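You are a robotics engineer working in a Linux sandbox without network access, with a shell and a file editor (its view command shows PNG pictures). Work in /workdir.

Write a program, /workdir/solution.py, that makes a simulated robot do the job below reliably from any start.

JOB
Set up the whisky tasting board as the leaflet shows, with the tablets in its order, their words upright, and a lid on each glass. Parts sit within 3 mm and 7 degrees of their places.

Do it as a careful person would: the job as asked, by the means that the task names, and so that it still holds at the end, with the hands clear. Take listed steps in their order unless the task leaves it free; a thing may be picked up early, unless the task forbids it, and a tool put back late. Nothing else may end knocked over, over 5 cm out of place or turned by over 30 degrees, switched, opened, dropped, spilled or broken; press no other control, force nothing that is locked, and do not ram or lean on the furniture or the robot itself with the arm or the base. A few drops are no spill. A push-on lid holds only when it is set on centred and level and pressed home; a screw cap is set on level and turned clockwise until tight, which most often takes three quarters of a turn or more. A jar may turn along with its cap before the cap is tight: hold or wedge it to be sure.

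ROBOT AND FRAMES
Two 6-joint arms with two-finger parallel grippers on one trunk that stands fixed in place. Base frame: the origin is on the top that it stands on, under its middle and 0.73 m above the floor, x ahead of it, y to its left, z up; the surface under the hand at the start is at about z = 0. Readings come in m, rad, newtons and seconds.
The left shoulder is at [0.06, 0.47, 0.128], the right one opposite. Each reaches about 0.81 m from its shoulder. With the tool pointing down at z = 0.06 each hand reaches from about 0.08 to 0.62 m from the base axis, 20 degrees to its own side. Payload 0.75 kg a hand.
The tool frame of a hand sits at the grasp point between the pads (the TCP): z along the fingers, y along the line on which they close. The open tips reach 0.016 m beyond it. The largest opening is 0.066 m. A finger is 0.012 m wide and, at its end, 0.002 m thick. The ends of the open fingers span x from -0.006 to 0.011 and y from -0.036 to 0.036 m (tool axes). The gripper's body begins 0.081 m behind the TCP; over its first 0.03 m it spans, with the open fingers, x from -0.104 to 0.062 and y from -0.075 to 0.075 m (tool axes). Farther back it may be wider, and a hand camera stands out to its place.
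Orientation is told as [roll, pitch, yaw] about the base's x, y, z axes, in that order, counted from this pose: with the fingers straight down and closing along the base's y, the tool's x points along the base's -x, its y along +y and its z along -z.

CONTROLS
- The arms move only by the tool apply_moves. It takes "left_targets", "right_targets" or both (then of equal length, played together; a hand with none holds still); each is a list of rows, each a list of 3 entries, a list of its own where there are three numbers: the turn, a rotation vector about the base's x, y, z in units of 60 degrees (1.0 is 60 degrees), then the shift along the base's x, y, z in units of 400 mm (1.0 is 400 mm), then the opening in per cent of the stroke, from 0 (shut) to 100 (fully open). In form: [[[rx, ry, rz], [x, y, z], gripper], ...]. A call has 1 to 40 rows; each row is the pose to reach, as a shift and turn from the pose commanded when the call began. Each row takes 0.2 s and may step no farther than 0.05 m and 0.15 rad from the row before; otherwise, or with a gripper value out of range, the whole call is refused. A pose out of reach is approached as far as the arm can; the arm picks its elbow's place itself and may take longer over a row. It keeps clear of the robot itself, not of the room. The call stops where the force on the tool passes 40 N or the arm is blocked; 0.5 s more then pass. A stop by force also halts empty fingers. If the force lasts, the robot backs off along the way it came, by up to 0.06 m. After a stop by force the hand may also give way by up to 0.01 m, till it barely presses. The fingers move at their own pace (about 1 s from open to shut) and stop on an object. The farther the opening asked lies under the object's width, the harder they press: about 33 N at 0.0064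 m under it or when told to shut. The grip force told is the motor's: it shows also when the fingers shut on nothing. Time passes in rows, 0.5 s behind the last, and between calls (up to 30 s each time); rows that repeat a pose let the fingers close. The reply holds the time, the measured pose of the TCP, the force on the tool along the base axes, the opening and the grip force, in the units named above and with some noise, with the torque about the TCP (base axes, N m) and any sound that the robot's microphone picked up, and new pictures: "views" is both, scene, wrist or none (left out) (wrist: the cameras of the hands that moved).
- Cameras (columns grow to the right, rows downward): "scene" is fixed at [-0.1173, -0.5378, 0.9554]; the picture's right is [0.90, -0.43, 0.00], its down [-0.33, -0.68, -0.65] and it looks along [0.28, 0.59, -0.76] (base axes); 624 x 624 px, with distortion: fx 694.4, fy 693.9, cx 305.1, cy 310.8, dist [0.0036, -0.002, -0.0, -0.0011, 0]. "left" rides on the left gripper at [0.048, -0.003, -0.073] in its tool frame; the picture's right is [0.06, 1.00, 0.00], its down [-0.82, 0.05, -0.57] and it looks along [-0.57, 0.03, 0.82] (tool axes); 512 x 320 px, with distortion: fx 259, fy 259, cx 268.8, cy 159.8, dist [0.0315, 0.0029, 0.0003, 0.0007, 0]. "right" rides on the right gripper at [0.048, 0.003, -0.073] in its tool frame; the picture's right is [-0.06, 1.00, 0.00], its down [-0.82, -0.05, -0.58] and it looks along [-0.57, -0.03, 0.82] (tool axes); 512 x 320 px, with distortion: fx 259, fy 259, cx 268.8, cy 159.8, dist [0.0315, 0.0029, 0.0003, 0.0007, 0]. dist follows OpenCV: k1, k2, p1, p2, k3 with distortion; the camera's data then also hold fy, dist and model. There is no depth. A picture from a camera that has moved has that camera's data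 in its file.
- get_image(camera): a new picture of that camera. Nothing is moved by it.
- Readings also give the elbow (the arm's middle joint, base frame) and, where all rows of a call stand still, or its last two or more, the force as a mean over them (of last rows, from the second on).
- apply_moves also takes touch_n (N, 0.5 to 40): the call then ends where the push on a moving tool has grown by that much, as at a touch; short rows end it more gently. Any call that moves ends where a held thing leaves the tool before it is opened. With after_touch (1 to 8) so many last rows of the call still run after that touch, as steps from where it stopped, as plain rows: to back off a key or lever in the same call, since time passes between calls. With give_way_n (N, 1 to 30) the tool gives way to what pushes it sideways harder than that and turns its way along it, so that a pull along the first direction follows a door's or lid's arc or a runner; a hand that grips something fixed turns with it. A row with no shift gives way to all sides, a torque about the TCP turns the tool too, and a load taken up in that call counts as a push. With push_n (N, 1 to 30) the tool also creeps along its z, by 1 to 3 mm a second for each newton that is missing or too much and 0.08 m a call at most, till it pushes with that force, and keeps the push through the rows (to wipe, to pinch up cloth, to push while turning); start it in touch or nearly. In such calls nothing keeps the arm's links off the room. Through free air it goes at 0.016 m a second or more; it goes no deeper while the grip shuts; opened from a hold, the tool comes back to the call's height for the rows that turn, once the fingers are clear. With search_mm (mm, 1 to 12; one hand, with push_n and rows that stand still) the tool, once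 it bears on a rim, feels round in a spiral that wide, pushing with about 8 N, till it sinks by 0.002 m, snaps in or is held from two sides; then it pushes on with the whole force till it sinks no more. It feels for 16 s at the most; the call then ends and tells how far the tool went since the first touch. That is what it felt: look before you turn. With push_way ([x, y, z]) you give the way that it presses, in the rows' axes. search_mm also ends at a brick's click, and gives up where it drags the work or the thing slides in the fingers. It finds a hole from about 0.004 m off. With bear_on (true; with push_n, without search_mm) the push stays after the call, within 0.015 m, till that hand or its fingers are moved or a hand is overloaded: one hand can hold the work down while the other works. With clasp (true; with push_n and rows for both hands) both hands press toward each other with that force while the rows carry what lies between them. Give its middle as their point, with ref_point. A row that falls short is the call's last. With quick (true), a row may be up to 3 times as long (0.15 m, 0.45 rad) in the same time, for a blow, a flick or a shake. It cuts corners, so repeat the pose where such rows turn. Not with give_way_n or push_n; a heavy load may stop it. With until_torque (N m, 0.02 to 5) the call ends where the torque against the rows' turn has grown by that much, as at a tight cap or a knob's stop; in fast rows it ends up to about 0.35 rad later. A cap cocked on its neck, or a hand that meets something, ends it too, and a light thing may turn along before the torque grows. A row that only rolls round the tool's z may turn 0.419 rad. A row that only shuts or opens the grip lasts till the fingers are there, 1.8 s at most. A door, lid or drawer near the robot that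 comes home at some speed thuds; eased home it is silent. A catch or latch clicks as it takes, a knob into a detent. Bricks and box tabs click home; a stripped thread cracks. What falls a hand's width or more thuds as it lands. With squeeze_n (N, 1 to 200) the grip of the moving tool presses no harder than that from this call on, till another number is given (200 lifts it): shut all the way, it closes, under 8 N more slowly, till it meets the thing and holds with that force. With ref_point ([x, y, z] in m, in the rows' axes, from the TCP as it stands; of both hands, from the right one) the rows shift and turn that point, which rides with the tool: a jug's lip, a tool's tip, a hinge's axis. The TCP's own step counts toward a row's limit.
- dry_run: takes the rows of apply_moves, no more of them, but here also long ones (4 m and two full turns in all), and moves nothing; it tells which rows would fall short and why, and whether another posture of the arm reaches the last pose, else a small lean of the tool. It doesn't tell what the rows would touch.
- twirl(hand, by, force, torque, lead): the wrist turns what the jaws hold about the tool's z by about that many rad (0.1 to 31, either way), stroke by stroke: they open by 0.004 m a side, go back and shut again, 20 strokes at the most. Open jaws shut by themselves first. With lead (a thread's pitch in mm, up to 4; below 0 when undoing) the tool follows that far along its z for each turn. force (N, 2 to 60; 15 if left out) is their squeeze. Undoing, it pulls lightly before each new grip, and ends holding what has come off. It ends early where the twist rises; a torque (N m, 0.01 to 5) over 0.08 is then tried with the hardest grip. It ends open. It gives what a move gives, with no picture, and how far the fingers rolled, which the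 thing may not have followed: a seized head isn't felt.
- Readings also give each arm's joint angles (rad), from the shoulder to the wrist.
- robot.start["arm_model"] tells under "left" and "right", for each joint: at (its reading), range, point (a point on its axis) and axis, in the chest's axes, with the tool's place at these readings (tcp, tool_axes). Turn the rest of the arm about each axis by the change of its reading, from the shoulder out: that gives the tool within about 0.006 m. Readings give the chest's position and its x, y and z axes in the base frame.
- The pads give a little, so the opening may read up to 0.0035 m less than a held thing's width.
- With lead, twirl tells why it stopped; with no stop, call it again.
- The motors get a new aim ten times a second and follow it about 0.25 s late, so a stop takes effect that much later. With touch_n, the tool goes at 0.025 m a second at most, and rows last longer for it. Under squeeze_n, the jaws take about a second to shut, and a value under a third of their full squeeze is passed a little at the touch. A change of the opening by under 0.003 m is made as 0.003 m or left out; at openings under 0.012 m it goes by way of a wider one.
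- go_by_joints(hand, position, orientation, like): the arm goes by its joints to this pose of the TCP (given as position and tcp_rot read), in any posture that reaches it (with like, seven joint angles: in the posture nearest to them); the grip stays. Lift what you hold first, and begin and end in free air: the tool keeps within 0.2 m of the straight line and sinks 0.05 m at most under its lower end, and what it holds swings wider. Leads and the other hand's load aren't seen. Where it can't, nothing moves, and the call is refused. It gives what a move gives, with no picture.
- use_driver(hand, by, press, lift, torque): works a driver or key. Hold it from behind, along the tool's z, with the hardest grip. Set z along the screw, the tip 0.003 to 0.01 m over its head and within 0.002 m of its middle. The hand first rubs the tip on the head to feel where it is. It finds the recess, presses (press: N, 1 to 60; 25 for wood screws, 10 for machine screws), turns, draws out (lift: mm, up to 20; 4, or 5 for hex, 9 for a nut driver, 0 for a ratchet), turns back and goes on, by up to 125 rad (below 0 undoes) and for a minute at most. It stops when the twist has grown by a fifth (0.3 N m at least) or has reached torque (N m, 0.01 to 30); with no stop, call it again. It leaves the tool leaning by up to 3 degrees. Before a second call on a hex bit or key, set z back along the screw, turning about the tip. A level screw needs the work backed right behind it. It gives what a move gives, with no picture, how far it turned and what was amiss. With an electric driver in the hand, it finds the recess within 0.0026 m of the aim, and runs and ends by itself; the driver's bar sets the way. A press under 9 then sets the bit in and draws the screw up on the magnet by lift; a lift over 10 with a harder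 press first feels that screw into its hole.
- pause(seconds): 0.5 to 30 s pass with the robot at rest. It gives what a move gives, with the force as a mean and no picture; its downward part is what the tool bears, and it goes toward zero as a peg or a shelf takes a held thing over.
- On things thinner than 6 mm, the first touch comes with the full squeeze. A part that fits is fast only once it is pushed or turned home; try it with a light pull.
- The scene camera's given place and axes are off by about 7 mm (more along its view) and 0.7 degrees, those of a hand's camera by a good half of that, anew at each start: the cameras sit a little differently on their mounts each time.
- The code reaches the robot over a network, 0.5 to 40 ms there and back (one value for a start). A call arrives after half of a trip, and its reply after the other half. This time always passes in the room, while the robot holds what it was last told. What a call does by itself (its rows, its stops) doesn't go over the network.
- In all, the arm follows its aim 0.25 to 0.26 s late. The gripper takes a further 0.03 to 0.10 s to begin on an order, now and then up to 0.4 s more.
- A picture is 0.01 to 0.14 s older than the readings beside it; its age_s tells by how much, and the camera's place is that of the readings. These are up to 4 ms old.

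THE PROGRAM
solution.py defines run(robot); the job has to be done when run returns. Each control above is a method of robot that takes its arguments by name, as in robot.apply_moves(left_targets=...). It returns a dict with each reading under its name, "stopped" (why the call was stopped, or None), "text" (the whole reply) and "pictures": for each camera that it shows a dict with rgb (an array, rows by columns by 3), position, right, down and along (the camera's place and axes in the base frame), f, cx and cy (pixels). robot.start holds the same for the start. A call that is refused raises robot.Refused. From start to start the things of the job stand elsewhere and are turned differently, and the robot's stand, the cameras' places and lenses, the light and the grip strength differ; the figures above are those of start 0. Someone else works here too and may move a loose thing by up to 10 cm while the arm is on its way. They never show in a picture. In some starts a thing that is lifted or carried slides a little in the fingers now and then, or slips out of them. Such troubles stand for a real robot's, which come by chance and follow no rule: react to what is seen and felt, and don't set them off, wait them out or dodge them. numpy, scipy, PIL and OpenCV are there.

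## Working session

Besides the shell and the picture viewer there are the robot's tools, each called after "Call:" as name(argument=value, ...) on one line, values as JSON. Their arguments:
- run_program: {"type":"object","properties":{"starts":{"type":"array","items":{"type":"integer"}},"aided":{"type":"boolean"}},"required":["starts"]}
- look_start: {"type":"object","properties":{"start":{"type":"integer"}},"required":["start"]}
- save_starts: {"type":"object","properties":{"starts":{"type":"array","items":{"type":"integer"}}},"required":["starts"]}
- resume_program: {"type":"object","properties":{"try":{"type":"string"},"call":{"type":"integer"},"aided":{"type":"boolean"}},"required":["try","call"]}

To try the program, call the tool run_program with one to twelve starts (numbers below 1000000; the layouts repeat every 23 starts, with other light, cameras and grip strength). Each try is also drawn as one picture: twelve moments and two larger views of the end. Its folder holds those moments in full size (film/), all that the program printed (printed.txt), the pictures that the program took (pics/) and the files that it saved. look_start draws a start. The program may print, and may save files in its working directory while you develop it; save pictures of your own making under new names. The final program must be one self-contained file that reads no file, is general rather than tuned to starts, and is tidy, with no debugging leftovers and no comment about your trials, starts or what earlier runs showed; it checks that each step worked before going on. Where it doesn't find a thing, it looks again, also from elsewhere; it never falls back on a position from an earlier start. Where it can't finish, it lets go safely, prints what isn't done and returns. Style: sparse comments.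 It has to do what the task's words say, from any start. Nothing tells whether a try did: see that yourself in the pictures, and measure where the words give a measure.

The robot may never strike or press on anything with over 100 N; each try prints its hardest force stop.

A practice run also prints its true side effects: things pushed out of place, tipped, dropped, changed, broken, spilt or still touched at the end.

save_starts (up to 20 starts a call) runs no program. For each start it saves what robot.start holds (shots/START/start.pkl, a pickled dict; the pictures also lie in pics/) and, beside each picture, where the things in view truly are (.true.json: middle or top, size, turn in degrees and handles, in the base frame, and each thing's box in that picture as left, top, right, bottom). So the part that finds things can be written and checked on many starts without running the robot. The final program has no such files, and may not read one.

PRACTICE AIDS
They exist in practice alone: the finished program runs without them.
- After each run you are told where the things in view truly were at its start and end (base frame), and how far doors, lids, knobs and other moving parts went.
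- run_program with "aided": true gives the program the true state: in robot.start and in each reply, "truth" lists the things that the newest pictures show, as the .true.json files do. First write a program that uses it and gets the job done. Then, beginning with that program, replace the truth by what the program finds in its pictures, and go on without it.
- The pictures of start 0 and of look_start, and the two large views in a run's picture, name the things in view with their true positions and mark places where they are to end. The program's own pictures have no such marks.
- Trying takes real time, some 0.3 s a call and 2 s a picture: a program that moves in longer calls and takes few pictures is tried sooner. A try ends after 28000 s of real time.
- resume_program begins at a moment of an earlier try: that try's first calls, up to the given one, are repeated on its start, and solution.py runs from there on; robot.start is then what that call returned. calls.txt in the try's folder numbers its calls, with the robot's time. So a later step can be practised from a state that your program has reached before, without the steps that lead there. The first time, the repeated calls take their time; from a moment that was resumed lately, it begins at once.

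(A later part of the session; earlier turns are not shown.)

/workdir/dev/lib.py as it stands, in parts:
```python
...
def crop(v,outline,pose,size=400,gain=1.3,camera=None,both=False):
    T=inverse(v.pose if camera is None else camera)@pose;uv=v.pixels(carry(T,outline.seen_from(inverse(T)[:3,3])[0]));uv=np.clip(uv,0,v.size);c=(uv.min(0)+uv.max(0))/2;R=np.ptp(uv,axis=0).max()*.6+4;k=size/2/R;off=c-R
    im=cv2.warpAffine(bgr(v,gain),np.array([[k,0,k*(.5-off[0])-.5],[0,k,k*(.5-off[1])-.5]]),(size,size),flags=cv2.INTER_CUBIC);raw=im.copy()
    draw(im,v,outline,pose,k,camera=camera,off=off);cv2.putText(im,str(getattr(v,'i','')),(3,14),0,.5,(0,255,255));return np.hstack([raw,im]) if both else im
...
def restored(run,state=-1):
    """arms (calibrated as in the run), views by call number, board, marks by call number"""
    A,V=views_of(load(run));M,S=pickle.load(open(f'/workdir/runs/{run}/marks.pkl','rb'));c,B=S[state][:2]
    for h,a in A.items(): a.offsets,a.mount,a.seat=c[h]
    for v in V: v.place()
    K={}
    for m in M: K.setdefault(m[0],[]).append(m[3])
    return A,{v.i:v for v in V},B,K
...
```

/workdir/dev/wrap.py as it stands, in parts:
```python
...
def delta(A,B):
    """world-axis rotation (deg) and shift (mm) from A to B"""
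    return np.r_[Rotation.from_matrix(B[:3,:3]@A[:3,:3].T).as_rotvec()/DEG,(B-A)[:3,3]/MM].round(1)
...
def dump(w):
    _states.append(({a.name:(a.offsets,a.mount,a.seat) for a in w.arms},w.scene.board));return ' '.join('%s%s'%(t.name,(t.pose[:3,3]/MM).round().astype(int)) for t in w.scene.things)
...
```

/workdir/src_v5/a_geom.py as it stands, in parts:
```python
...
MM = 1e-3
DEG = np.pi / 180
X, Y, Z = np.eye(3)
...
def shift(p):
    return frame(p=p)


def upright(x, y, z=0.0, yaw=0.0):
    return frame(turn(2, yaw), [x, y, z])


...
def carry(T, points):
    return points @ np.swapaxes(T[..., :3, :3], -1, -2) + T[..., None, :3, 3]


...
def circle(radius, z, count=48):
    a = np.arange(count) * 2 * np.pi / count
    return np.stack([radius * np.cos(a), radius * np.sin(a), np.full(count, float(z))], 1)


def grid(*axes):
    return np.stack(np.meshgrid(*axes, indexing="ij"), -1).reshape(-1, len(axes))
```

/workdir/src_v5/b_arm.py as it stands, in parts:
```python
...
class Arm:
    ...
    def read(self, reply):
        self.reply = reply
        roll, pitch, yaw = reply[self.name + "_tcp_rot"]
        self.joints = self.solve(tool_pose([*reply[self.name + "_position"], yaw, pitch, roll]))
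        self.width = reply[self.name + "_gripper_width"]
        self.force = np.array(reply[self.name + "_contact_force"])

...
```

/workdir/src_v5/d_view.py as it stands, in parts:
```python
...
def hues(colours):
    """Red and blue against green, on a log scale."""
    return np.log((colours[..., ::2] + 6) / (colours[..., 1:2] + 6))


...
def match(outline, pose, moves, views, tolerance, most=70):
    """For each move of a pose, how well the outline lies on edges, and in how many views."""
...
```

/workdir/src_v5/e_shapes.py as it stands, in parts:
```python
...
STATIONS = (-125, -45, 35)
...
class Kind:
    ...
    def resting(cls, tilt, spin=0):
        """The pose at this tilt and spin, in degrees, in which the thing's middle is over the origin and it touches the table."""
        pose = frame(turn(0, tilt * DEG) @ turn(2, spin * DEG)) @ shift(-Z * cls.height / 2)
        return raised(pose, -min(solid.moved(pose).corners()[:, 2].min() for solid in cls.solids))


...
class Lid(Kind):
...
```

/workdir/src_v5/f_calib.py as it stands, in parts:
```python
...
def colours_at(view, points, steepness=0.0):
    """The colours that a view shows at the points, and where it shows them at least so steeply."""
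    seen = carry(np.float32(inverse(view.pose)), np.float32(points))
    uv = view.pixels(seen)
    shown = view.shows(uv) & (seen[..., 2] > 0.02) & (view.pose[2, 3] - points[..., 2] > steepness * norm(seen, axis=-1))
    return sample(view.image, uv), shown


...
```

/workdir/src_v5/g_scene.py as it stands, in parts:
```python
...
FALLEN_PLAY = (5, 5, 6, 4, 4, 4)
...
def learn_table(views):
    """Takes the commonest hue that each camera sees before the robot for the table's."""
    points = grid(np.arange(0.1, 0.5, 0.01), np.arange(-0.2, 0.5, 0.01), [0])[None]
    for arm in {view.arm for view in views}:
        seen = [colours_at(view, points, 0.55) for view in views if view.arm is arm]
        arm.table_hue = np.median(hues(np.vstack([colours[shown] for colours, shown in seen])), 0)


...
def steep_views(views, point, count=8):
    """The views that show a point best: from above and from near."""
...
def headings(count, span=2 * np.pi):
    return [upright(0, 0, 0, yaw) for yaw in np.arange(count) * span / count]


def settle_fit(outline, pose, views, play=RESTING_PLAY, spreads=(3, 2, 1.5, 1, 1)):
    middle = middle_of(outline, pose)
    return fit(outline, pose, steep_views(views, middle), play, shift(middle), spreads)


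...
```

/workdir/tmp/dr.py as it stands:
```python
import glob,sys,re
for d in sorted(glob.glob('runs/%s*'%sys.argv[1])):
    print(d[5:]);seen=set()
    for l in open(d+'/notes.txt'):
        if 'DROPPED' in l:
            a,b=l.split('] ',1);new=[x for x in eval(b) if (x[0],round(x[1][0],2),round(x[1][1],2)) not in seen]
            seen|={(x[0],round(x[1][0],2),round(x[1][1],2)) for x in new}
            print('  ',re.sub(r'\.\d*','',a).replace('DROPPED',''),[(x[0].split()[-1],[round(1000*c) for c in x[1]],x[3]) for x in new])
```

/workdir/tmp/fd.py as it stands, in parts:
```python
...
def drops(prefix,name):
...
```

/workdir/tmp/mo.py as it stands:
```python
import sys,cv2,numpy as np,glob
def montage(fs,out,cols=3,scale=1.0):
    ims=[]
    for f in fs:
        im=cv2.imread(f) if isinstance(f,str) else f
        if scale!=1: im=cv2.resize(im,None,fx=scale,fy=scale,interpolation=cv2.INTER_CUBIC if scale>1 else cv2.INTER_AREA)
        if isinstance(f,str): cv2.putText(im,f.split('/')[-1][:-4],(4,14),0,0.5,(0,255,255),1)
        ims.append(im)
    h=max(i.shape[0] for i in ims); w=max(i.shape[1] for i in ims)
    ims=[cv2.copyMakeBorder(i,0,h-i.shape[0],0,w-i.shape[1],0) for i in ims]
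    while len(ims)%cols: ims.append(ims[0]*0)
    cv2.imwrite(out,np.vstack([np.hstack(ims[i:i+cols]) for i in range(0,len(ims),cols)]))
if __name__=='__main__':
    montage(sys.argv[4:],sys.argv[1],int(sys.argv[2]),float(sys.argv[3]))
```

Call:
run_program(starts=[1,2,3,4,6,7], aided=true)

```text
start 1: the program ran to its end; ended at 1130 s after 616 calls; force stops 0; side effects: none; picture: runs/022_start1/film.png
truly, at the start (base frame, m): tasting board middle [0.368, 0.138, 0.012], turned -80.0 degrees; nosing glass middle [0.301, 0.393, 0.063], turned -37.0 degrees; nosing lid middle [0.231, 0.093, 0.013], turned -97.0 degrees; yellow tablet middle [0.213, 0.27, 0.027], turned -90.0 degrees; nosing glass middle [0.466, 0.427, 0.063], turned -158.0 degrees; nosing lid middle [0.141, 0.133, 0.013], turned 126.0 degrees; red tablet middle [0.213, 0.2, 0.027], turned -90.0 degrees; nosing glass middle [0.412, -0.113, 0.063], turned 133.0 degrees; nosing lid middle [0.171, 0.018, 0.013], turned 20.0 degrees; blue tablet middle [0.213, 0.34, 0.027], turned -90.0 degrees; little jug middle [0.23, -0.088, 0.034], turned 79.0 degrees; perished seal middle [0.408, -0.49, 0.004], turned 90.0 degrees; optic top middle [0.408, -0.41, 0.01], turned 90.0 degrees; sight glass middle [0.408, -0.33, 0.026], turned 90.0 degrees; new seal middle [0.278, -0.49, 0.004], turned 90.0 degrees; optic leaflet middle [0.577, -0.37, 0.133], turned -90.0 degrees
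truly, at the end (base frame, m): tasting board middle [0.368, 0.138, 0.012], turned -80.0 degrees; nosing glass middle [0.391, 0.107, 0.077], turned -43.0 degrees; nosing lid middle [0.212, 0.084, 0.013], turned -45.0 degrees; yellow tablet middle [0.308, 0.255, 0.031], turned -81.0 degrees; nosing glass middle [0.38, 0.185, 0.077], turned -164.0 degrees; nosing lid middle [0.392, 0.107, 0.145], turned 122.0 degrees; red tablet middle [0.321, 0.176, 0.031], turned -81.0 degrees; nosing glass middle [0.366, 0.264, 0.077], turned 142.0 degrees; nosing lid middle [0.38, 0.186, 0.145], turned 44.0 degrees; blue tablet middle [0.335, 0.098, 0.031], turned -80.0 degrees; little jug middle [0.392, 0.006, 0.048], turned -77.0 degrees; optic top middle [0.408, -0.41, 0.01], turned 90.0 degrees; sight glass middle [0.408, -0.33, 0.026], turned 90.0 degrees; new seal middle [0.278, -0.49, 0.004], turned 90.0 degrees; perished seal middle [0.408, -0.49, 0.004], turned 90.0 degrees; optic leaflet middle [0.577, -0.37, 0.133], turned -90.0 degrees

start 2: the program ran to its end; ended at 1027 s after 583 calls; force stops 0; side effects: none; picture: runs/022_start2/film.png
truly, at the start (base frame, m): tasting board middle [0.394, 0.156, 0.012], turned 81.0 degrees; nosing glass middle [0.338, 0.487, 0.063], turned -76.0 degrees; nosing lid middle [0.258, 0.497, 0.013], turned 104.0 degrees; yellow tablet middle [0.263, 0.27, 0.027], turned -90.0 degrees; nosing glass middle [0.452, 0.462, 0.063], turned -20.0 degrees; nosing lid middle [0.183, 0.208, 0.013], turned 29.0 degrees; red tablet middle [0.263, 0.2, 0.027], turned -90.0 degrees; nosing glass middle [0.352, -0.113, 0.063], turned 111.0 degrees; nosing lid middle [0.148, -0.077, 0.013], turned -18.0 degrees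; blue tablet middle [0.263, 0.34, 0.027], turned -90.0 degrees; little jug middle [0.221, 0.066, 0.034], turned -163.0 degrees; perished seal middle [0.458, -0.49, 0.004], turned 90.0 degrees; optic top middle [0.458, -0.41, 0.01], turned 90.0 degrees; sight glass middle [0.458, -0.33, 0.026], turned 90.0 degrees; optic leaflet middle [0.627, -0.37, 0.133], turned -90.0 degrees; corked nut middle [0.458, -0.26, 0.021], turned 90.0 degrees
truly, at the end (base frame, m): tasting board middle [0.393, 0.156, 0.012], turned 81.0 degrees; nosing glass middle [0.367, 0.116, 0.077], turned -86.0 degrees; nosing lid middle [0.38, 0.195, 0.145], turned 105.0 degrees; yellow tablet middle [0.412, 0.027, 0.031], turned -99.0 degrees; nosing glass middle [0.355, 0.036, 0.077], turned -16.0 degrees; nosing lid middle [0.194, 0.23, 0.013], turned 12.0 degrees; red tablet middle [0.424, 0.106, 0.031], turned -99.0 degrees; nosing glass middle [0.38, 0.195, 0.077], turned 116.0 degrees; nosing lid middle [0.083, -0.057, 0.013], turned -20.0 degrees; blue tablet middle [0.438, 0.183, 0.031], turned -99.0 degrees; little jug middle [0.415, 0.288, 0.048], turned 80.0 degrees; new seal middle [0.328, -0.49, 0.004], turned 90.0 degrees; optic top middle [0.458, -0.41, 0.01], turned 90.0 degrees; sight glass middle [0.458, -0.33, 0.026], turned 90.0 degrees; perished seal middle [0.458, -0.49, 0.004], turned 90.0 degrees; scrap tray middle [0.328, -0.235, 0.011], turned -90.0 degrees

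start 3: the program ran to its end; ended at 1028 s after 681 calls; force stops 0; side effects: none; picture: runs/022_start3/film.png
truly, at the start (base frame, m): tasting board middle [0.37, 0.177, 0.012], turned -89.0 degrees; nosing glass middle [0.096, 0.194, 0.063], turned 102.0 degrees; nosing lid middle [0.245, 0.089, 0.013], turned 88.0 degrees; yellow tablet middle [0.213, 0.27, 0.027], turned -90.0 degrees; nosing glass middle [0.486, 0.428, 0.063], turned -5.0 degrees; nosing lid middle [0.06, 0.097, 0.013], turned 44.0 degrees; red tablet middle [0.213, 0.2, 0.027], turned -90.0 degrees; nosing glass middle [0.223, -0.007, 0.063], turned 84.0 degrees; nosing lid middle [0.116, -0.074, 0.013], turned 170.0 degrees; blue tablet middle [0.213, 0.34, 0.027], turned -90.0 degrees; little jug middle [0.143, 0.105, 0.034], turned 80.0 degrees; perished seal middle [0.408, -0.49, 0.004], turned 90.0 degrees; optic top middle [0.408, -0.41, 0.01], turned 90.0 degrees; sight glass middle [0.408, -0.33, 0.026], turned 90.0 degrees; new seal middle [0.278, -0.49, 0.004], turned 90.0 degrees; optic leaflet middle [0.577, -0.37, 0.133], turned -90.0 degrees
truly, at the end (base frame, m): tasting board middle [0.37, 0.176, 0.012], turned -89.0 degrees; nosing glass middle [0.385, 0.303, 0.077], turned 103.0 degrees; nosing lid middle [0.389, 0.141, 0.145], turned -176.0 degrees; yellow tablet middle [0.327, 0.3, 0.031], turned -89.0 degrees; nosing glass middle [0.388, 0.141, 0.077], turned -3.0 degrees; nosing lid middle [0.242, 0.12, 0.013], turned -40.0 degrees; red tablet middle [0.328, 0.22, 0.031], turned -89.0 degrees; nosing glass middle [0.387, 0.223, 0.077], turned 89.0 degrees; nosing lid middle [0.336, 0.084, 0.037], turned 152.0 degrees; blue tablet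 middle [0.331, 0.14, 0.031], turned -89.0 degrees; little jug middle [0.373, 0.043, 0.048], turned -86.0 degrees; optic top middle [0.408, -0.41, 0.01], turned 90.0 degrees; sight glass middle [0.408, -0.33, 0.026], turned 90.0 degrees; new seal middle [0.278, -0.49, 0.004], turned 90.0 degrees; perished seal middle [0.408, -0.49, 0.004], turned 90.0 degrees; optic leaflet middle [0.577, -0.37, 0.133], turned -90.0 degrees

start 4: the program ran to its end; ended at 2426 s after 1062 calls; force stops 0; side effects: none; picture: runs/022_start4/film.png
truly, at the start (base frame, m): tasting board middle [0.341, 0.132, 0.012], turned -108.0 degrees; nosing glass middle [0.279, 0.446, 0.063], turned 151.0 degrees; nosing lid middle [0.14, 0.278, 0.013], turned -107.0 degrees; yellow tablet middle [0.213, 0.27, 0.027], turned -90.0 degrees; nosing glass middle [0.412, 0.443, 0.063], turned 141.0 degrees; nosing lid middle [0.142, -0.101, 0.013], turned 105.0 degrees; red tablet middle [0.213, 0.2, 0.027], turned -90.0 degrees; nosing glass middle [0.405, -0.171, 0.063], turned 120.0 degrees; nosing lid middle [0.128, 0.1, 0.013], turned -160.0 degrees; blue tablet middle [0.213, 0.34, 0.027], turned -90.0 degrees; little jug middle [0.314, -0.108, 0.034], turned -73.0 degrees; perished seal middle [0.408, -0.49, 0.004], turned 90.0 degrees; optic top middle [0.408, -0.41, 0.01], turned 90.0 degrees; sight glass middle [0.408, -0.33, 0.026], turned 90.0 degrees; new seal middle [0.278, -0.49, 0.004], turned 90.0 degrees; optic leaflet middle [0.577, -0.37, 0.133], turned -90.0 degrees
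truly, at the end (base frame, m): tasting board middle [0.341, 0.132, 0.012], turned -108.0 degrees; nosing glass middle [0.347, 0.093, 0.077], turned 148.0 degrees; nosing lid middle [0.35, 0.202, 0.037], turned -120.0 degrees; yellow tablet middle [0.341, 0.263, 0.031], turned -108.0 degrees; nosing glass middle [0.372, 0.169, 0.077], turned 138.0 degrees; nosing lid middle [0.396, 0.246, 0.145], turned 99.0 degrees; red tablet middle [0.317, 0.187, 0.031], turned -108.0 degrees; nosing glass middle [0.397, 0.246, 0.077], turned 117.0 degrees; nosing lid middle [0.36, 0.089, 0.151], turned -90.0 degrees; blue tablet middle [0.292, 0.111, 0.031], turned -108.0 degrees; little jug middle [0.301, 0.004, 0.048], turned -108.0 degrees; optic top middle [0.408, -0.41, 0.01], turned 90.0 degrees; sight glass middle [0.408, -0.33, 0.026], turned 90.0 degrees; new seal middle [0.278, -0.49, 0.004], turned 90.0 degrees; perished seal middle [0.408, -0.49, 0.004], turned 90.0 degrees; optic leaflet middle [0.577, -0.37, 0.133], turned -90.0 degrees

start 6: the program ran to its end; ended at 1246 s after 741 calls; force stops 0; side effects: none; picture: runs/022_start6/film.png
truly, at the start (base frame, m): tasting board middle [0.33, 0.178, 0.012], turned -96.0 degrees; nosing glass middle [0.097, 0.23, 0.063], turned 129.0 degrees; nosing lid middle [0.233, -0.047, 0.013], turned 51.0 degrees; yellow tablet middle [0.213, 0.27, 0.027], turned -90.0 degrees; nosing glass middle [0.414, 0.437, 0.063], turned 63.0 degrees; nosing lid middle [0.197, 0.098, 0.013], turned -170.0 degrees; red tablet middle [0.213, 0.2, 0.027], turned -90.0 degrees; nosing glass middle [0.388, -0.148, 0.063], turned 52.0 degrees; nosing lid middle [0.105, 0.105, 0.013], turned -159.0 degrees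; blue tablet middle [0.213, 0.34, 0.027], turned -90.0 degrees; little jug middle [0.138, -0.156, 0.034], turned -163.0 degrees; scrap tray middle [0.278, -0.235, 0.011], turned -90.0 degrees; tasting board leaflet middle [0.554, 0.14, 0.133], turned -93.0 degrees; corked nut middle [0.408, -0.26, 0.021], turned 90.0 degrees; sight glass middle [0.408, -0.33, 0.026], turned 90.0 degrees
truly, at the end (base frame, m): tasting board middle [0.329, 0.178, 0.012], turned -96.0 degrees; nosing glass middle [0.352, 0.222, 0.077], turned 124.0 degrees; nosing lid middle [0.36, 0.302, 0.145], turned -38.0 degrees; yellow tablet middle [0.303, 0.308, 0.031], turned -96.0 degrees; nosing glass middle [0.344, 0.142, 0.077], turned 57.0 degrees; nosing lid middle [0.343, 0.144, 0.136], turned 0.0 degrees; red tablet middle [0.294, 0.226, 0.031], turned -96.0 degrees; nosing glass middle [0.359, 0.302, 0.077], turned 58.0 degrees; nosing lid middle [0.308, 0.184, 0.037], turned 161.0 degrees; blue tablet middle [0.286, 0.147, 0.031], turned -95.0 degrees; little jug middle [0.317, 0.045, 0.048], turned -95.0 degrees; optic top middle [0.408, -0.41, 0.01], turned 90.0 degrees; sight glass middle [0.408, -0.33, 0.026], turned 90.0 degrees; perished seal middle [0.408, -0.49, 0.004], turned 90.0 degrees; optic leaflet middle [0.577, -0.37, 0.133], turned -90.0 degrees; corked nut middle [0.408, -0.26, 0.021], turned 90.0 degrees

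start 7: the program ran to its end; ended at 1906 s after 902 calls; force stops 0; side effects: none; picture: runs/022_start7/film.png
truly, at the start (base frame, m): tasting board middle [0.374, 0.216, 0.012], turned -86.0 degrees; nosing glass middle [0.326, 0.461, 0.063], turned -33.0 degrees; nosing lid middle [0.211, 0.128, 0.013], turned -159.0 degrees; yellow tablet middle [0.213, 0.32, 0.027], turned -90.0 degrees; nosing glass middle [0.487, 0.445, 0.063], turned 63.0 degrees; nosing lid middle [0.257, -0.002, 0.013], turned -122.0 degrees; red tablet middle [0.213, 0.25, 0.027], turned -90.0 degrees; nosing glass middle [0.364, -0.014, 0.063], turned -17.0 degrees; nosing lid middle [0.428, -0.143, 0.013], turned -159.0 degrees; blue tablet middle [0.213, 0.39, 0.027], turned -90.0 degrees; little jug middle [0.131, 0.033, 0.034], turned -149.0 degrees; perished seal middle [0.408, -0.44, 0.004], turned 90.0 degrees; optic top middle [0.408, -0.36, 0.01], turned 90.0 degrees; optic leaflet middle [0.577, -0.32, 0.133], turned -90.0 degrees; sight glass middle [0.408, -0.28, 0.026], turned 90.0 degrees; corked nut middle [0.408, -0.21, 0.021], turned 90.0 degrees
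truly, at the end (base frame, m): tasting board middle [0.374, 0.215, 0.012], turned -86.0 degrees; nosing glass middle [0.39, 0.262, 0.077], turned -45.0 degrees; nosing lid middle [0.173, 0.159, 0.013], turned -53.0 degrees; yellow tablet middle [0.326, 0.337, 0.031], turned -86.0 degrees; nosing glass middle [0.394, 0.183, 0.077], turned 69.0 degrees; nosing lid middle [0.394, 0.183, 0.145], turned -134.0 degrees; red tablet middle [0.332, 0.258, 0.031], turned -86.0 degrees; nosing glass middle [0.384, 0.342, 0.077], turned -12.0 degrees; nosing lid middle [0.383, 0.342, 0.145], turned -149.0 degrees; blue tablet middle [0.337, 0.177, 0.031], turned -86.0 degrees; little jug middle [0.385, 0.082, 0.048], turned -87.0 degrees; perished seal middle [0.408, -0.44, 0.004], turned 90.0 degrees; optic top middle [0.408, -0.36, 0.01], turned 90.0 degrees; sight glass middle [0.408, -0.28, 0.026], turned 90.0 degrees; optic leaflet middle [0.577, -0.32, 0.133], turned -90.0 degrees; corked nut middle [0.408, -0.21, 0.021], turned 90.0 degrees
```

```bash
cd /workdir && python3 tmp/dr.py 022; python3 dev/sum.py 022 | grep -v "STOPPED\|carrying was\|let go" | cut -c1-330; cat runs/022*/printed.txt
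```

```text
022_start1
   345  lid at [232  94  22 [('lid', [212, 84, 13], 137)]
   375  lid at [173  18   18 [('lid', [398, 11, 31], 25)]
   468  jug at [ 227 -102   24 [('jug', [201, -154, 35], 93)]
022_start2
   368  lid at [182 208  29 [('lid', [194, 230, 13], 137)]
   397  lid at [148 -75  16 []
   429  lid at [198 524   29 []
   494  jug at [230  71  25  [('jug', [298, 338, 30], 66)]
022_start3
   320  lid at [250  91   20 [('lid', [298, 62, 18], 34)]
   351  lid at [ 65 100  23 [('lid', [231, 117, 13], 137)]
   382  lid at [120 -71  13 []
   476  jug at [145  98  26 [('lid', [242, 120, 13], 137)]
022_start4
   350  lid at [126 101   24 [('lid', [361, 90, 151], 117)]
   428  lid at [137 279  28 [('lid', [350, 202, 37], 137)]
   506  lid at [141 -97  13 [('lid', [161, -15, 13], 137)]
   615  jug at [307 -98  25 [('jug', [345, -115, 19], 93)]
022_start6
   329  lid at [193  99  24 [('lid', [350, 141, 136], 180)]
   360  lid at [101  104  24 []
   390  lid at [231 -42  15 []
   535  jug at [ 145 -155   29 []
022_start7
   316  lid at [205  128   22 [('lid', [187, 154, 13], 180)]
   351  lid at [253  -2  16 []
   418  lid at [ 422 -145   20 []
   514  jug at [136  40  21 [('lid', [174, 155, 13], 137), ('jug', [227, 139, 19], 93)]
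022_start1 77:yel v-1 114:red v-2 150:blu v-0 185:gla v0 219:gla v0 257:gla~R v-0 284:gla v-2 326:lid 
022_start2 76:yel v-1 118:red v-2 159:blu v-0 198:gla v-2 236:gla v-0 272:gla~R v1 301:gla v1 335:lid <337 refit 2mm s0.03> 
   [337 TROUBLE the lid is not where it was] <353 refit 0mm s0.00> <353 refit 0mm s0.00> <353 refit 0mm s0.00> 353:lid 
022_start3 76:yel v-1 116:red v-1 150:blu v-1 188:gla v0 229:gla v-3 263:gla v-1 306:lid 
022_start4 77:yel v-2 114:red v-2 151:blu v-1 189:gla v0 233:gla v0 265:gla~R v-0 300:gla v0 336:lid 
   [549 TROUBLE the lid is not where it was] <564 refit 0mm s0.00> 564:lid v1 599:jugR 
   [881 TROUBLE the lid is not in the fingers] 
   [988 TROUBLE no way was found to bring the lid on glass 2] <1002 refit 2mm s0.57> <1061 refit 2mm s0.59>
022_start6 76:yel v-1 111:red v-0 144:blu v-1 181:gla v-0 213:gla v-0 250:gla~R v0 279:gla v-1 314:lid 
   [433 TROUBLE the lid is not where it was] <447 refit 1mm s0.30> 447:gla v-0 489:lid v-0 521:jugR 
   [603 TROUBLE the lid is not in the fingers] 
   [639 TROUBLE the lid is not in the fingers] 
   [712 TROUBLE the lid is not in the fingers] 
022_start7 76:yel v-1 114:red v-1 150:blu v-1 188:gla v-0 228:gla v0 268:gla v0 302:lid 
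   [620 TROUBLE no way was found to bring the jug] <634 refit 2mm s0.35> <681 refit 1mm s0.39> <728 refit 2mm s0.36> 728:jug~ v1 761:jug v1 <816 refit 4mm s0.57> 816:lid <818 refit 1mm s0.54> <824 refit 1mm s0.54> 
   [825 TROUBLE the lid is not in the fingers] 
```

```bash
cd /workdir && cat > tmp/f6.py <<'E'
exec(open('/workdir/tmp/fd.py').read())
ims=[];out=[];kind=Lid
for d in drops('022','lid'):
    if abs(d['tilt']-137*DEG)>.05: continue
    W=steep_views(d['views'],d['centre'],7);O=kind.side_outline;best=(0,)
    if not W: print('unseen',d['run'],d['n']);continue
    mv=shift(grid(*[np.arange(-12,13,2)*MM]*2,[0]))
    for H in headings(60):
        T=upright(*d['centre'][:2],0.024*(d['centre'][2]>.03))@H@kind.resting(d['tilt']/DEG);t,s=match(O,T,mv,W,2);sc=t/(s+.5)
        if sc.max()>best[0]: best=(sc.max(),mv[sc.argmax()]@T)
    f=settle_fit(O,best[1],W,FALLEN_PLAY);print(d['run'],d['n'],len(W),best[0],f.support,f.count,delta(best[1],f.pose),(carry(f.pose,Z[None]*.0125)[0]-d['centre'])/MM)
    ims+=[crop(v,O,f.pose,220,1.1,both=True) for v in (W*4)[:3]]
    for v in d['views']: v.maps={};v.o=None;v.arm.robot=None;v.arm.reply=None
    out.append((d,f.pose))
montage(ims,'/workdir/tmp/a.png',3);pickle.dump(out,open('tmp/flip.pkl','wb'))
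E
python3 tmp/f6.py; grep -h "fallen? lid" runs/022_start[123]/notes.txt | cut -c1-220
```

```text
022_start1 345 6 0.566645119586296 0.7152985369968281 687 [ 2.4 -0.7  2.8 -4.2 -0.8 -3.4] [-0.2   0.01 -1.64]
022_start2 368 6 0.5885383244206773 0.776702535830001 563 [ 0.5 -3.6  4.7 -1.1  2.9 -1.2] [0.09 1.27 0.56]
022_start3 351 7 0.6141270966217812 0.7144217644350594 747 [ 1.1 -4.1 -5.5 -1.2 -3.4 -3.3] [ 0.29  0.7  -1.46]
022_start4 428 7 0.4838184965978177 0.6694170071427872 729 [ 3.4  3.2 -6.5  2.5 -0.5 -1.1] [-0.62 -1.28  0.54]
022_start4 506 7 0.5853420820382949 0.7804926826032575 766 [ 3.8 -2.3  5.9 -4.  -0.3 -2.4] [ 0.53 -0.79 -0.57]
```

View /workdir/tmp/a.png

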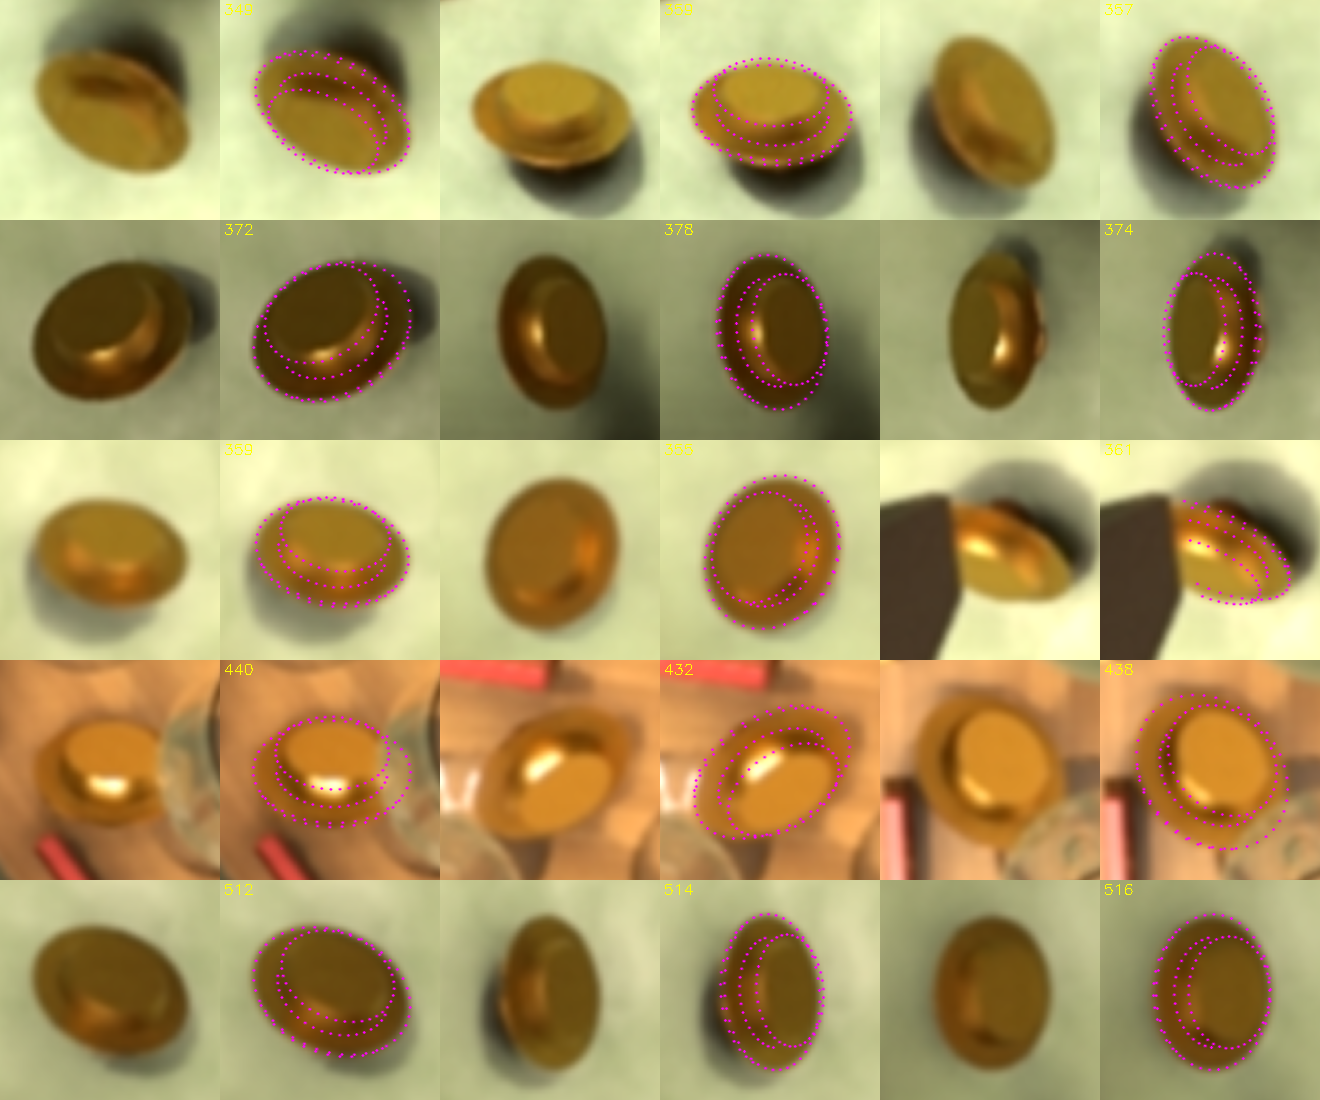

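```bash
cd /workdir && for k in 1 2; do grep -E "DROPPED|found\?|fallen|STATE|MOVE|PLACED|TROUBLE" runs/022_start$k/notes.txt | awk '$1>330' | sed 's/yellow tablet.*blue tablet//' | cut -c1-200 | head -30; done
```

```text
345 DROPPED lid at [232.18  94.37  22.48] [('nosing lid', [0.212, 0.084, 0.013], -45.0, 137)]
345 TROUBLE carrying was stopped: injected drop row 8
361 PLACED lid [-0.3 -0.1  0.   5.8  0.4 -1.8]
361 STATE [337  95   9] glass[394 105  14] glass[367 263  14] glass[381 184  14] lid[173  16  -1] lid[143 131  -1] jug[ 230 -101    1] lid[367 263 132]
361 MOVE lid left 1.79 pitch 0.00 0.04 from [172.96  15.81  -0.88] to [394.09 104.88 132.5 ] True
375 DROPPED lid at [173.27  18.9   18.88] [('nosing lid', [0.212, 0.084, 0.013], -45.0, 137), ('nosing lid', [0.398, 0.011, 0.031], 55.0, 25)]
375 TROUBLE carrying was stopped: injected drop row 16
391 found? lid [216.  88.] 0 0.49 0.56 0.59 8.59
391 found? lid [402.  10.] 0.02 0.51 0.66 0.92 24.44
391 STATE [337  95   9] glass[394 105  14] glass[367 263  14] glass[381 184  14] lid[144 131   0] jug[ 230 -101    1] lid[367 263 132] lid[405   6  20]
391 MOVE lid left 1.72 pitch 0.00 0.01 from [143.57 131.45  -0.23] to [394.25 105.08 132.5 ] True
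419 PLACED lid [ 0.8  0.5  0.1 -0.   0.2  0.4]
419 MOVE lid left 5.73 pitch -9.89 12.95 from [404.67   5.92  20.35] to [380.81 183.94 132.5 ] True
453 PLACED lid [ 1.   0.4  0.7  1.3  0.2 -0.4]
453 MOVE jug right 1.67 pitch 10.00 9.80 from [ 229.84 -100.83    1.4 ] to [391.13  16.29  14.  ] True
468 DROPPED jug at [ 227.33 -102.35   24.47] [('nosing lid', [0.212, 0.084, 0.013], -45.0, 137), ('little jug', [0.201, -0.154, 0.035], -112.0, 93)]
468 TROUBLE carrying was stopped: injected drop row 5
485 fallen? jug [(0.61, [219.0, -127.0, 24.0], 91), (0.51, [192.0, -186.0, 22.0], 83), (0.48, [310.0, -211.0, 15.0], 84), (0.48, [310.0, -259.0, 14.0], 85)]
485 STATE [337  95   9] glass[394 105  14] glass[367 262  14] glass[380 184  14] lid[394 105 132] lid[367 262 132] lid[380 184 132]
531 found? jug [ 285. -413.] 0 0.45 0.46 0.45 0.58
531 fallen? jug [(0.68, [219.0, -127.0, 26.0], 93), (0.49, [373.0, 591.0, 18.0], 90), (0.47, [218.0, -129.0, 26.0], 86), (0.42, [11.0, 506.0, 26.0], 89)]
531 STATE [337  95   9] glass[394 105  14] glass[367 263  14] glass[381 184  14] lid[394 105 132] lid[367 263 132] lid[381 184 132] jug[ 219 -127   26]
531 MOVE jug right 9.58 pitch 46.64 -45.41 from [ 219.39 -126.53   25.62] to [120.   1.   0.] False
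567 MOVE jug right 1.82 pitch -20.00 -18.82 from [118.33   1.65   1.61] to [391.04  16.07  14.  ] True
602 PLACED jug [ 0.2 -0.3  2.1  0.7 -0.5  1.5]
615 PLACED yellow tablet [-0.  -0.   0.  -0.  -1.5  0.6]
615 PLACED red tablet [ 0.1 -0.1 -0.2 -0.5  0.4  1.3]
615 PLACED blue tablet [-0.1  0.  -0.  -0.2 -0.2 -0.1]
615 PLACED lid [-0.  -0.1  0.   0.2  0.6  0.8]
615 PLACED lid [ 0.1  0.1  0.   1.   3.2 -1.1]
335 PLACED glass [ 0.2 -0.1 -0.2  0.3  0.1 -0.6]
335 MOVE lid left 1.75 pitch 0.00 -0.05 from [260.52 495.85   1.54] to [354.75  34.9  132.5 ] True
337 TROUBLE the lid is not where it was
353 found? lid [198. 523.] 0 0.57 0.84 0.86 1.95
353 STATE [439 182   9] glass[368 113  14] glass[382 192  14] glass[355  34  14] lid[148 -77   2] lid[184 208   2] jug[232  69   2] lid[198 523   2]
353 MOVE lid left 1.79 pitch -0.00 -0.04 from [183.91 208.34   2.3 ] to [355.06  34.26 132.5 ] True
368 DROPPED lid at [182.93 208.73  29.29] [('nosing lid', [0.194, 0.23, 0.013], 12.0, 137)]
368 TROUBLE carrying was stopped: injected drop row 8
384 PLACED lid [ 0.1  0.1 -0.   4.3  0.5 -1.8]
384 STATE [439 183   9] glass[368 113  14] glass[381 192  14] glass[355  34  14] lid[148 -77   1] jug[232  68   2] lid[198 523   2] lid[368 113 132]
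384 MOVE lid left 2.43 pitch -10.00 -9.99 from [147.92 -77.47   1.49] to [354.95  34.31 132.5 ] True
397 DROPPED lid at [148.69 -75.44  16.72] [('nosing lid', [0.194, 0.23, 0.013], 12.0, 137)]
397 TROUBLE carrying was stopped: injected drop row 6
414 PLACED lid [-0.  -0.1  0.   3.1  1.5  0.1]
414 STATE [439 183   9] glass[368 114  14] glass[382 193  14] glass[355  35  14] jug[232  69   2] lid[198 523   2] lid[368 114 132] lid[355  35 132]
414 MOVE lid left 7.79 pitch 40.00 39.95 from [197.9  522.94   2.35] to [264. 451.   0.] False
429 DROPPED lid at [198.04 524.3   29.64] [('nosing lid', [0.194, 0.23, 0.013], 12.0, 137)]
429 TROUBLE carrying was stopped: injected drop row 7
447 found? lid [252. 454.] 0 0.58 0.92 0.93 0.69
447 found? lid [189. 226.] 0 0.42 0.45 0.66 38.16
447 STATE [439 182   9] glass[368 113  14] glass[382 192  14] glass[355  34  14] jug[232  69   2] lid[368 113 132] lid[355  34 132] lid[252 454   2]
447 MOVE lid left 1.49 pitch 0.00 -0.01 from [252.45 453.6    1.73] to [381.55 191.89 132.5 ] True
477 PLACED lid [ 0.5  0.6  0.3 -0.7  1.2  0.9]
477 MOVE jug left 0.89 pitch -10.00 -9.88 from [231.98  68.82   2.32] to [413.58 274.76  14.  ] True
494 DROPPED jug at [230.78  71.46  25.8 ] [('nosing lid', [0.194, 0.23, 0.013], 12.0, 137), ('little jug', [0.298, 0.338, 0.03], 101.0, 66)]
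494 TROUBLE carrying was stopped: injected drop row 25
511 fallen? jug [(0.79, [331.0, 326.0, 22.0], 65), (0.79, [331.0, 326.0, 22.0], 65), (0.5, [330.0, 327.0, 15.0], 48), (0.49, [415.0, 282.0, 15.0], 40)]
511 STATE [439 183   9] glass[368 113  14] glass[382 193  14] glass[355  34  14] lid[368 113 132] lid[355  34 132] lid[382 192 132] jug[331 326  22]
511 MOVE jug left 5.69 pitch -19.77 45.10 from [330.85 326.04  21.66] to [399. 511.   0.] False
538 MOVE jug left 0.66 pitch 10.00 9.68 from [399.47 510.82   2.25] to [413.63 274.91  14.  ] True
```

```bash
cd /workdir && grep -n "def colours_at" -A14 src/*.py | cut -d- -f3- ; cat > tmp/b1.py <<'E'
exec(open('/workdir/dev/lib.py').read())
import re
R=np.vstack([circle(r,8,12) for r in(11,18)])*MM;out=[]
for d in sorted(glob.glob('runs/01[458]*/log*.pkl')+glob.glob('runs/02[12]*/log00.pkl')):
    run=d.split('/')[1]
    try: A,V,B,K=restored(run,0)
    except Exception as e: print(run,e);continue
    N=open(f'runs/{run}/notes.txt').read().splitlines();st=[l for l in N if 'STATE' in l][0];n=int(st.split()[0]);W=[v for i,v in V.items() if i<=n];learn_table(W)
    def stat(poses,views):
        H=[]
        for T in poses:
            for v in steep_views(views,T[:3,3],6):
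                c,ok=colours_at(v,carry(T,R)[None],-1);H.append((hues(c)-v.arm.table_hue)[ok])
        return np.vstack(H) if H else np.zeros((1,2))
    lids=[upright(*np.array(m.split(),float)*MM) for m in re.findall(r'lid\[(.*?)\]',st)]
    mv=[int(l.split()[0]) for l in N if 'MOVE lid' in l and l.endswith('True')]
    if len(mv)<3: continue
    tops=[B@upright(x*MM,.018,.1325) for x in STATIONS];last=np.array(re.findall(r'to \[(.*?)\]',[l for l in N if 'MOVE lid' in l][-1])[0].split(),float)*MM
    S=[stat(lids,W),stat(tops,list(V.values())[-6:]),stat([upright(*last)],[v for i,v in V.items() if mv[0]-3<i<mv[-1] and v.width>.03]),stat([B@upright(x*MM,0,.016) for x in(-85,-5,75)],W)]
    out.append(S)
    print(run,*['%s %s %s'%(n,np.percentile(s[:,1],[15,50,85]).round(2),np.median(s[:,0]).round(2)) for n,s in zip(('lid','top','bare','wood'),S)],flush=True)
E
python3 tmp/b1.py
```

```text
src/f_calib.py:84:def colours_at(view, points, steepness=0.0):
    """The colours that a view shows at the points, and where it shows them at least so steeply."""
    seen = carry(np.float32(inverse(view.pose)), np.float32(points))
    uv = view.pixels(seen)
    shown = view.shows(uv) & (seen[..., 2] > 0.02) & (view.pose[2, 3] - points[..., 2] > steepness * norm(seen, axis=-1))
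    return sample(view.image, uv), shown


def vote(views, height, test):
    """For each cell at this height, the share of the views in which its colour passes the test, and their number."""
    points = np.dstack([MAP_XY, np.full(MAP_XY.shape[:2], height)])
    votes, counts = np.zeros((2,) + points.shape[:2], np.float32)
    for view in views:
        colours, shown = colours_at(view, points, 0.55)
        votes += shown * test(view, colours)
014_start48 lid [-0.77 -0.34  0.34] 0.33 top [0. 0. 0.] 0.0 bare [-0.19 -0.16 -0.06] 0.32 wood [-0.3  -0.21 -0.08] 0.33
014_start51 lid [-0.76 -0.65 -0.18] 0.39 top [0. 0. 0.] 0.0 bare [-0.17 -0.04  0.07] 0.25 wood [-0.29 -0.24 -0.18] 0.37
014_start52 lid [-0.61  0.04  0.34] 0.04 top [0. 0. 0.] 0.0 bare [-0.15 -0.05  0.01] 0.16 wood [-0.28 -0.14 -0.06] 0.33
014_start53 lid [-0.7  -0.45  0.32] 0.31 top [0. 0. 0.] 0.0 bare [-0.1   0.    0.12] 0.14 wood [-0.31 -0.22 -0.09] 0.35
014_start54 lid [-0.69 -0.56  0.19] 0.35 top [0. 0. 0.] 0.0 bare [-0.13 -0.    0.04] 0.1 wood [-0.3  -0.21 -0.12] 0.36
015_start55 lid [-0.78 -0.52  0.1 ] 0.33 top [0. 0. 0.] 0.0 bare [-0.16 -0.08  0.01] 0.24 wood [-0.3  -0.2  -0.08] 0.36
015_start56 lid [-0.58  0.11  0.37] 0.07 top [0. 0. 0.] 0.0 bare [-0.18 -0.11 -0.03] 0.29 wood [-0.3  -0.21 -0.14] 0.35
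015_start57 lid [-0.67 -0.09  0.3 ] 0.13 top [0. 0. 0.] 0.0 bare [-0.16 -0.05  0.02] 0.25 wood [-0.27 -0.2  -0.03] 0.33
015_start58 lid [-0.63 -0.09  0.28] 0.09 top [0. 0. 0.] 0.0 bare [-0.18 -0.11 -0.02] 0.28 wood [-0.3  -0.23 -0.12] 0.37
015_start60 lid [-0.67 -0.43  0.4 ] 0.28 top [0. 0. 0.] 0.0 bare [-0.05 -0.    0.02] 0.23 wood [-0.27 -0.16 -0.05] 0.31
015_start61 lid [-0.6  -0.04  0.35] 0.1 top [0. 0. 0.] 0.0 bare [-0.12 -0.07 -0.02] 0.27 wood [-0.31 -0.22 -0.11] 0.35
015_start62 lid [-0.64 -0.16  0.32] 0.12 top [-0.88 -0.11  0.1 ] 0.32 bare [-0.03  0.04  0.16] 0.11 wood [-0.29 -0.22 -0.08] 0.36
015_start63 lid [-0.39  0.04  0.31] 0.04 top [0. 0. 0.] 0.0 bare [-0.18 -0.02  0.14] 0.14 wood [-0.31 -0.23 -0.1 ] 0.35
015_start64 lid [-0.71 -0.44  0.25] 0.31 top [0. 0. 0.] 0.0 bare [-0.2  -0.14 -0.07] 0.31 wood [-0.31 -0.21 -0.11] 0.37
018_start82 lid [-0.64 -0.22  0.37] 0.17 top [-0.89 -0.69 -0.31] 0.4 bare [-0.19 -0.07 -0.01] 0.28 wood [-0.35 -0.25 -0.11] 0.38
018_start84 lid [-0.59  0.1   0.32] 0.03 top [-0.83 -0.64  0.23] 0.34 bare [-0.12 -0.07 -0.03] 0.27 wood [-0.34 -0.18 -0.04] 0.29
021_start36 lid [-0.6  -0.08  0.35] 0.11 top [-0.83 -0.64 -0.12] 0.37 bare [-0.2  -0.14 -0.01] 0.24 wood [-0.35 -0.23 -0.09] 0.35
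021_start5 lid [-0.71 -0.52  0.34] 0.33 top [-0.94 -0.68 -0.05] 0.41 bare [-0.18 -0.09 -0.03] 0.29 wood [-0.32 -0.25 -0.21] 0.37
021_start85 lid [-0.63 -0.07  0.32] 0.09 top [-0.85 -0.6   0.27] 0.35 bare [-0.18 -0.02  0.01] 0.22 wood [-0.33 -0.23 -0.08] 0.36
021_start9 lid [-0.64 -0.55  0.34] 0.29 top [-0.93 -0.61  0.3 ] 0.37 bare [-0.16 -0.11 -0.01] 0.3 wood [-0.26 -0.19 -0.11] 0.32
022_start1 lid [-0.59 -0.12  0.31] 0.11 top [-0.68 -0.27 -0.01] 0.29 bare [-0.18 -0.08 -0.01] 0.22 wood [-0.3  -0.13 -0.02] 0.19
022_start2 lid [-0.82 -0.35  0.35] 0.28 top [-0.66 -0.08  0.04] 0.29 bare [-0.21 -0.09  0.02] 0.3 wood [-0.3  -0.22 -0.09] 0.36
022_start3 lid [-0.41  0.28  0.34] -0.0 top [-0.37 -0.08  0.03] 0.2 bare [-0.16 -0.05 -0.  ] 0.19 wood [-0.33 -0.25 -0.12] 0.31
022_start4 lid [-0.6   0.03  0.35] 0.03 top [-0.96 -0.35 -0.04] 0.35 bare [-0.18 -0.07  0.01] 0.27 wood [-0.28 -0.16 -0.08] 0.34
022_start6 lid [-0.66 -0.23  0.34] 0.21 top [-0.86 -0.19  0.22] 0.32 bare [-0.19 -0.12 -0.04] 0.3 wood [-0.26 -0.18 -0.02] 0.33
022_start7 lid [-0.71 -0.53  0.29] 0.33 top [-0.75 -0.21  0.02] 0.31 bare [-0.16 -0.1  -0.05] 0.29 wood [-0.29 -0.22 -0.09] 0.35
```

```bash
cd /workdir && cat > tmp/b2.py <<'E'
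exec(open('/workdir/dev/lib.py').read())
ims=[]
for run in('022_start1','022_start2','021_start5'):
    A,V,B,K=restored(run,0);W=list(V.values())[-6:]
    for x in STATIONS:
        T=B@upright(x*MM,.018,.1325)
        ims+=[crop(v,Lid.outline,T,150,1.1,both=True)[:,:150] for v in (steep_views(W,T[:3,3],3)*3)[:3]]
montage(ims,'/workdir/tmp/a.png',9)
E
python3 tmp/b2.py
```

```text
(no output)
```

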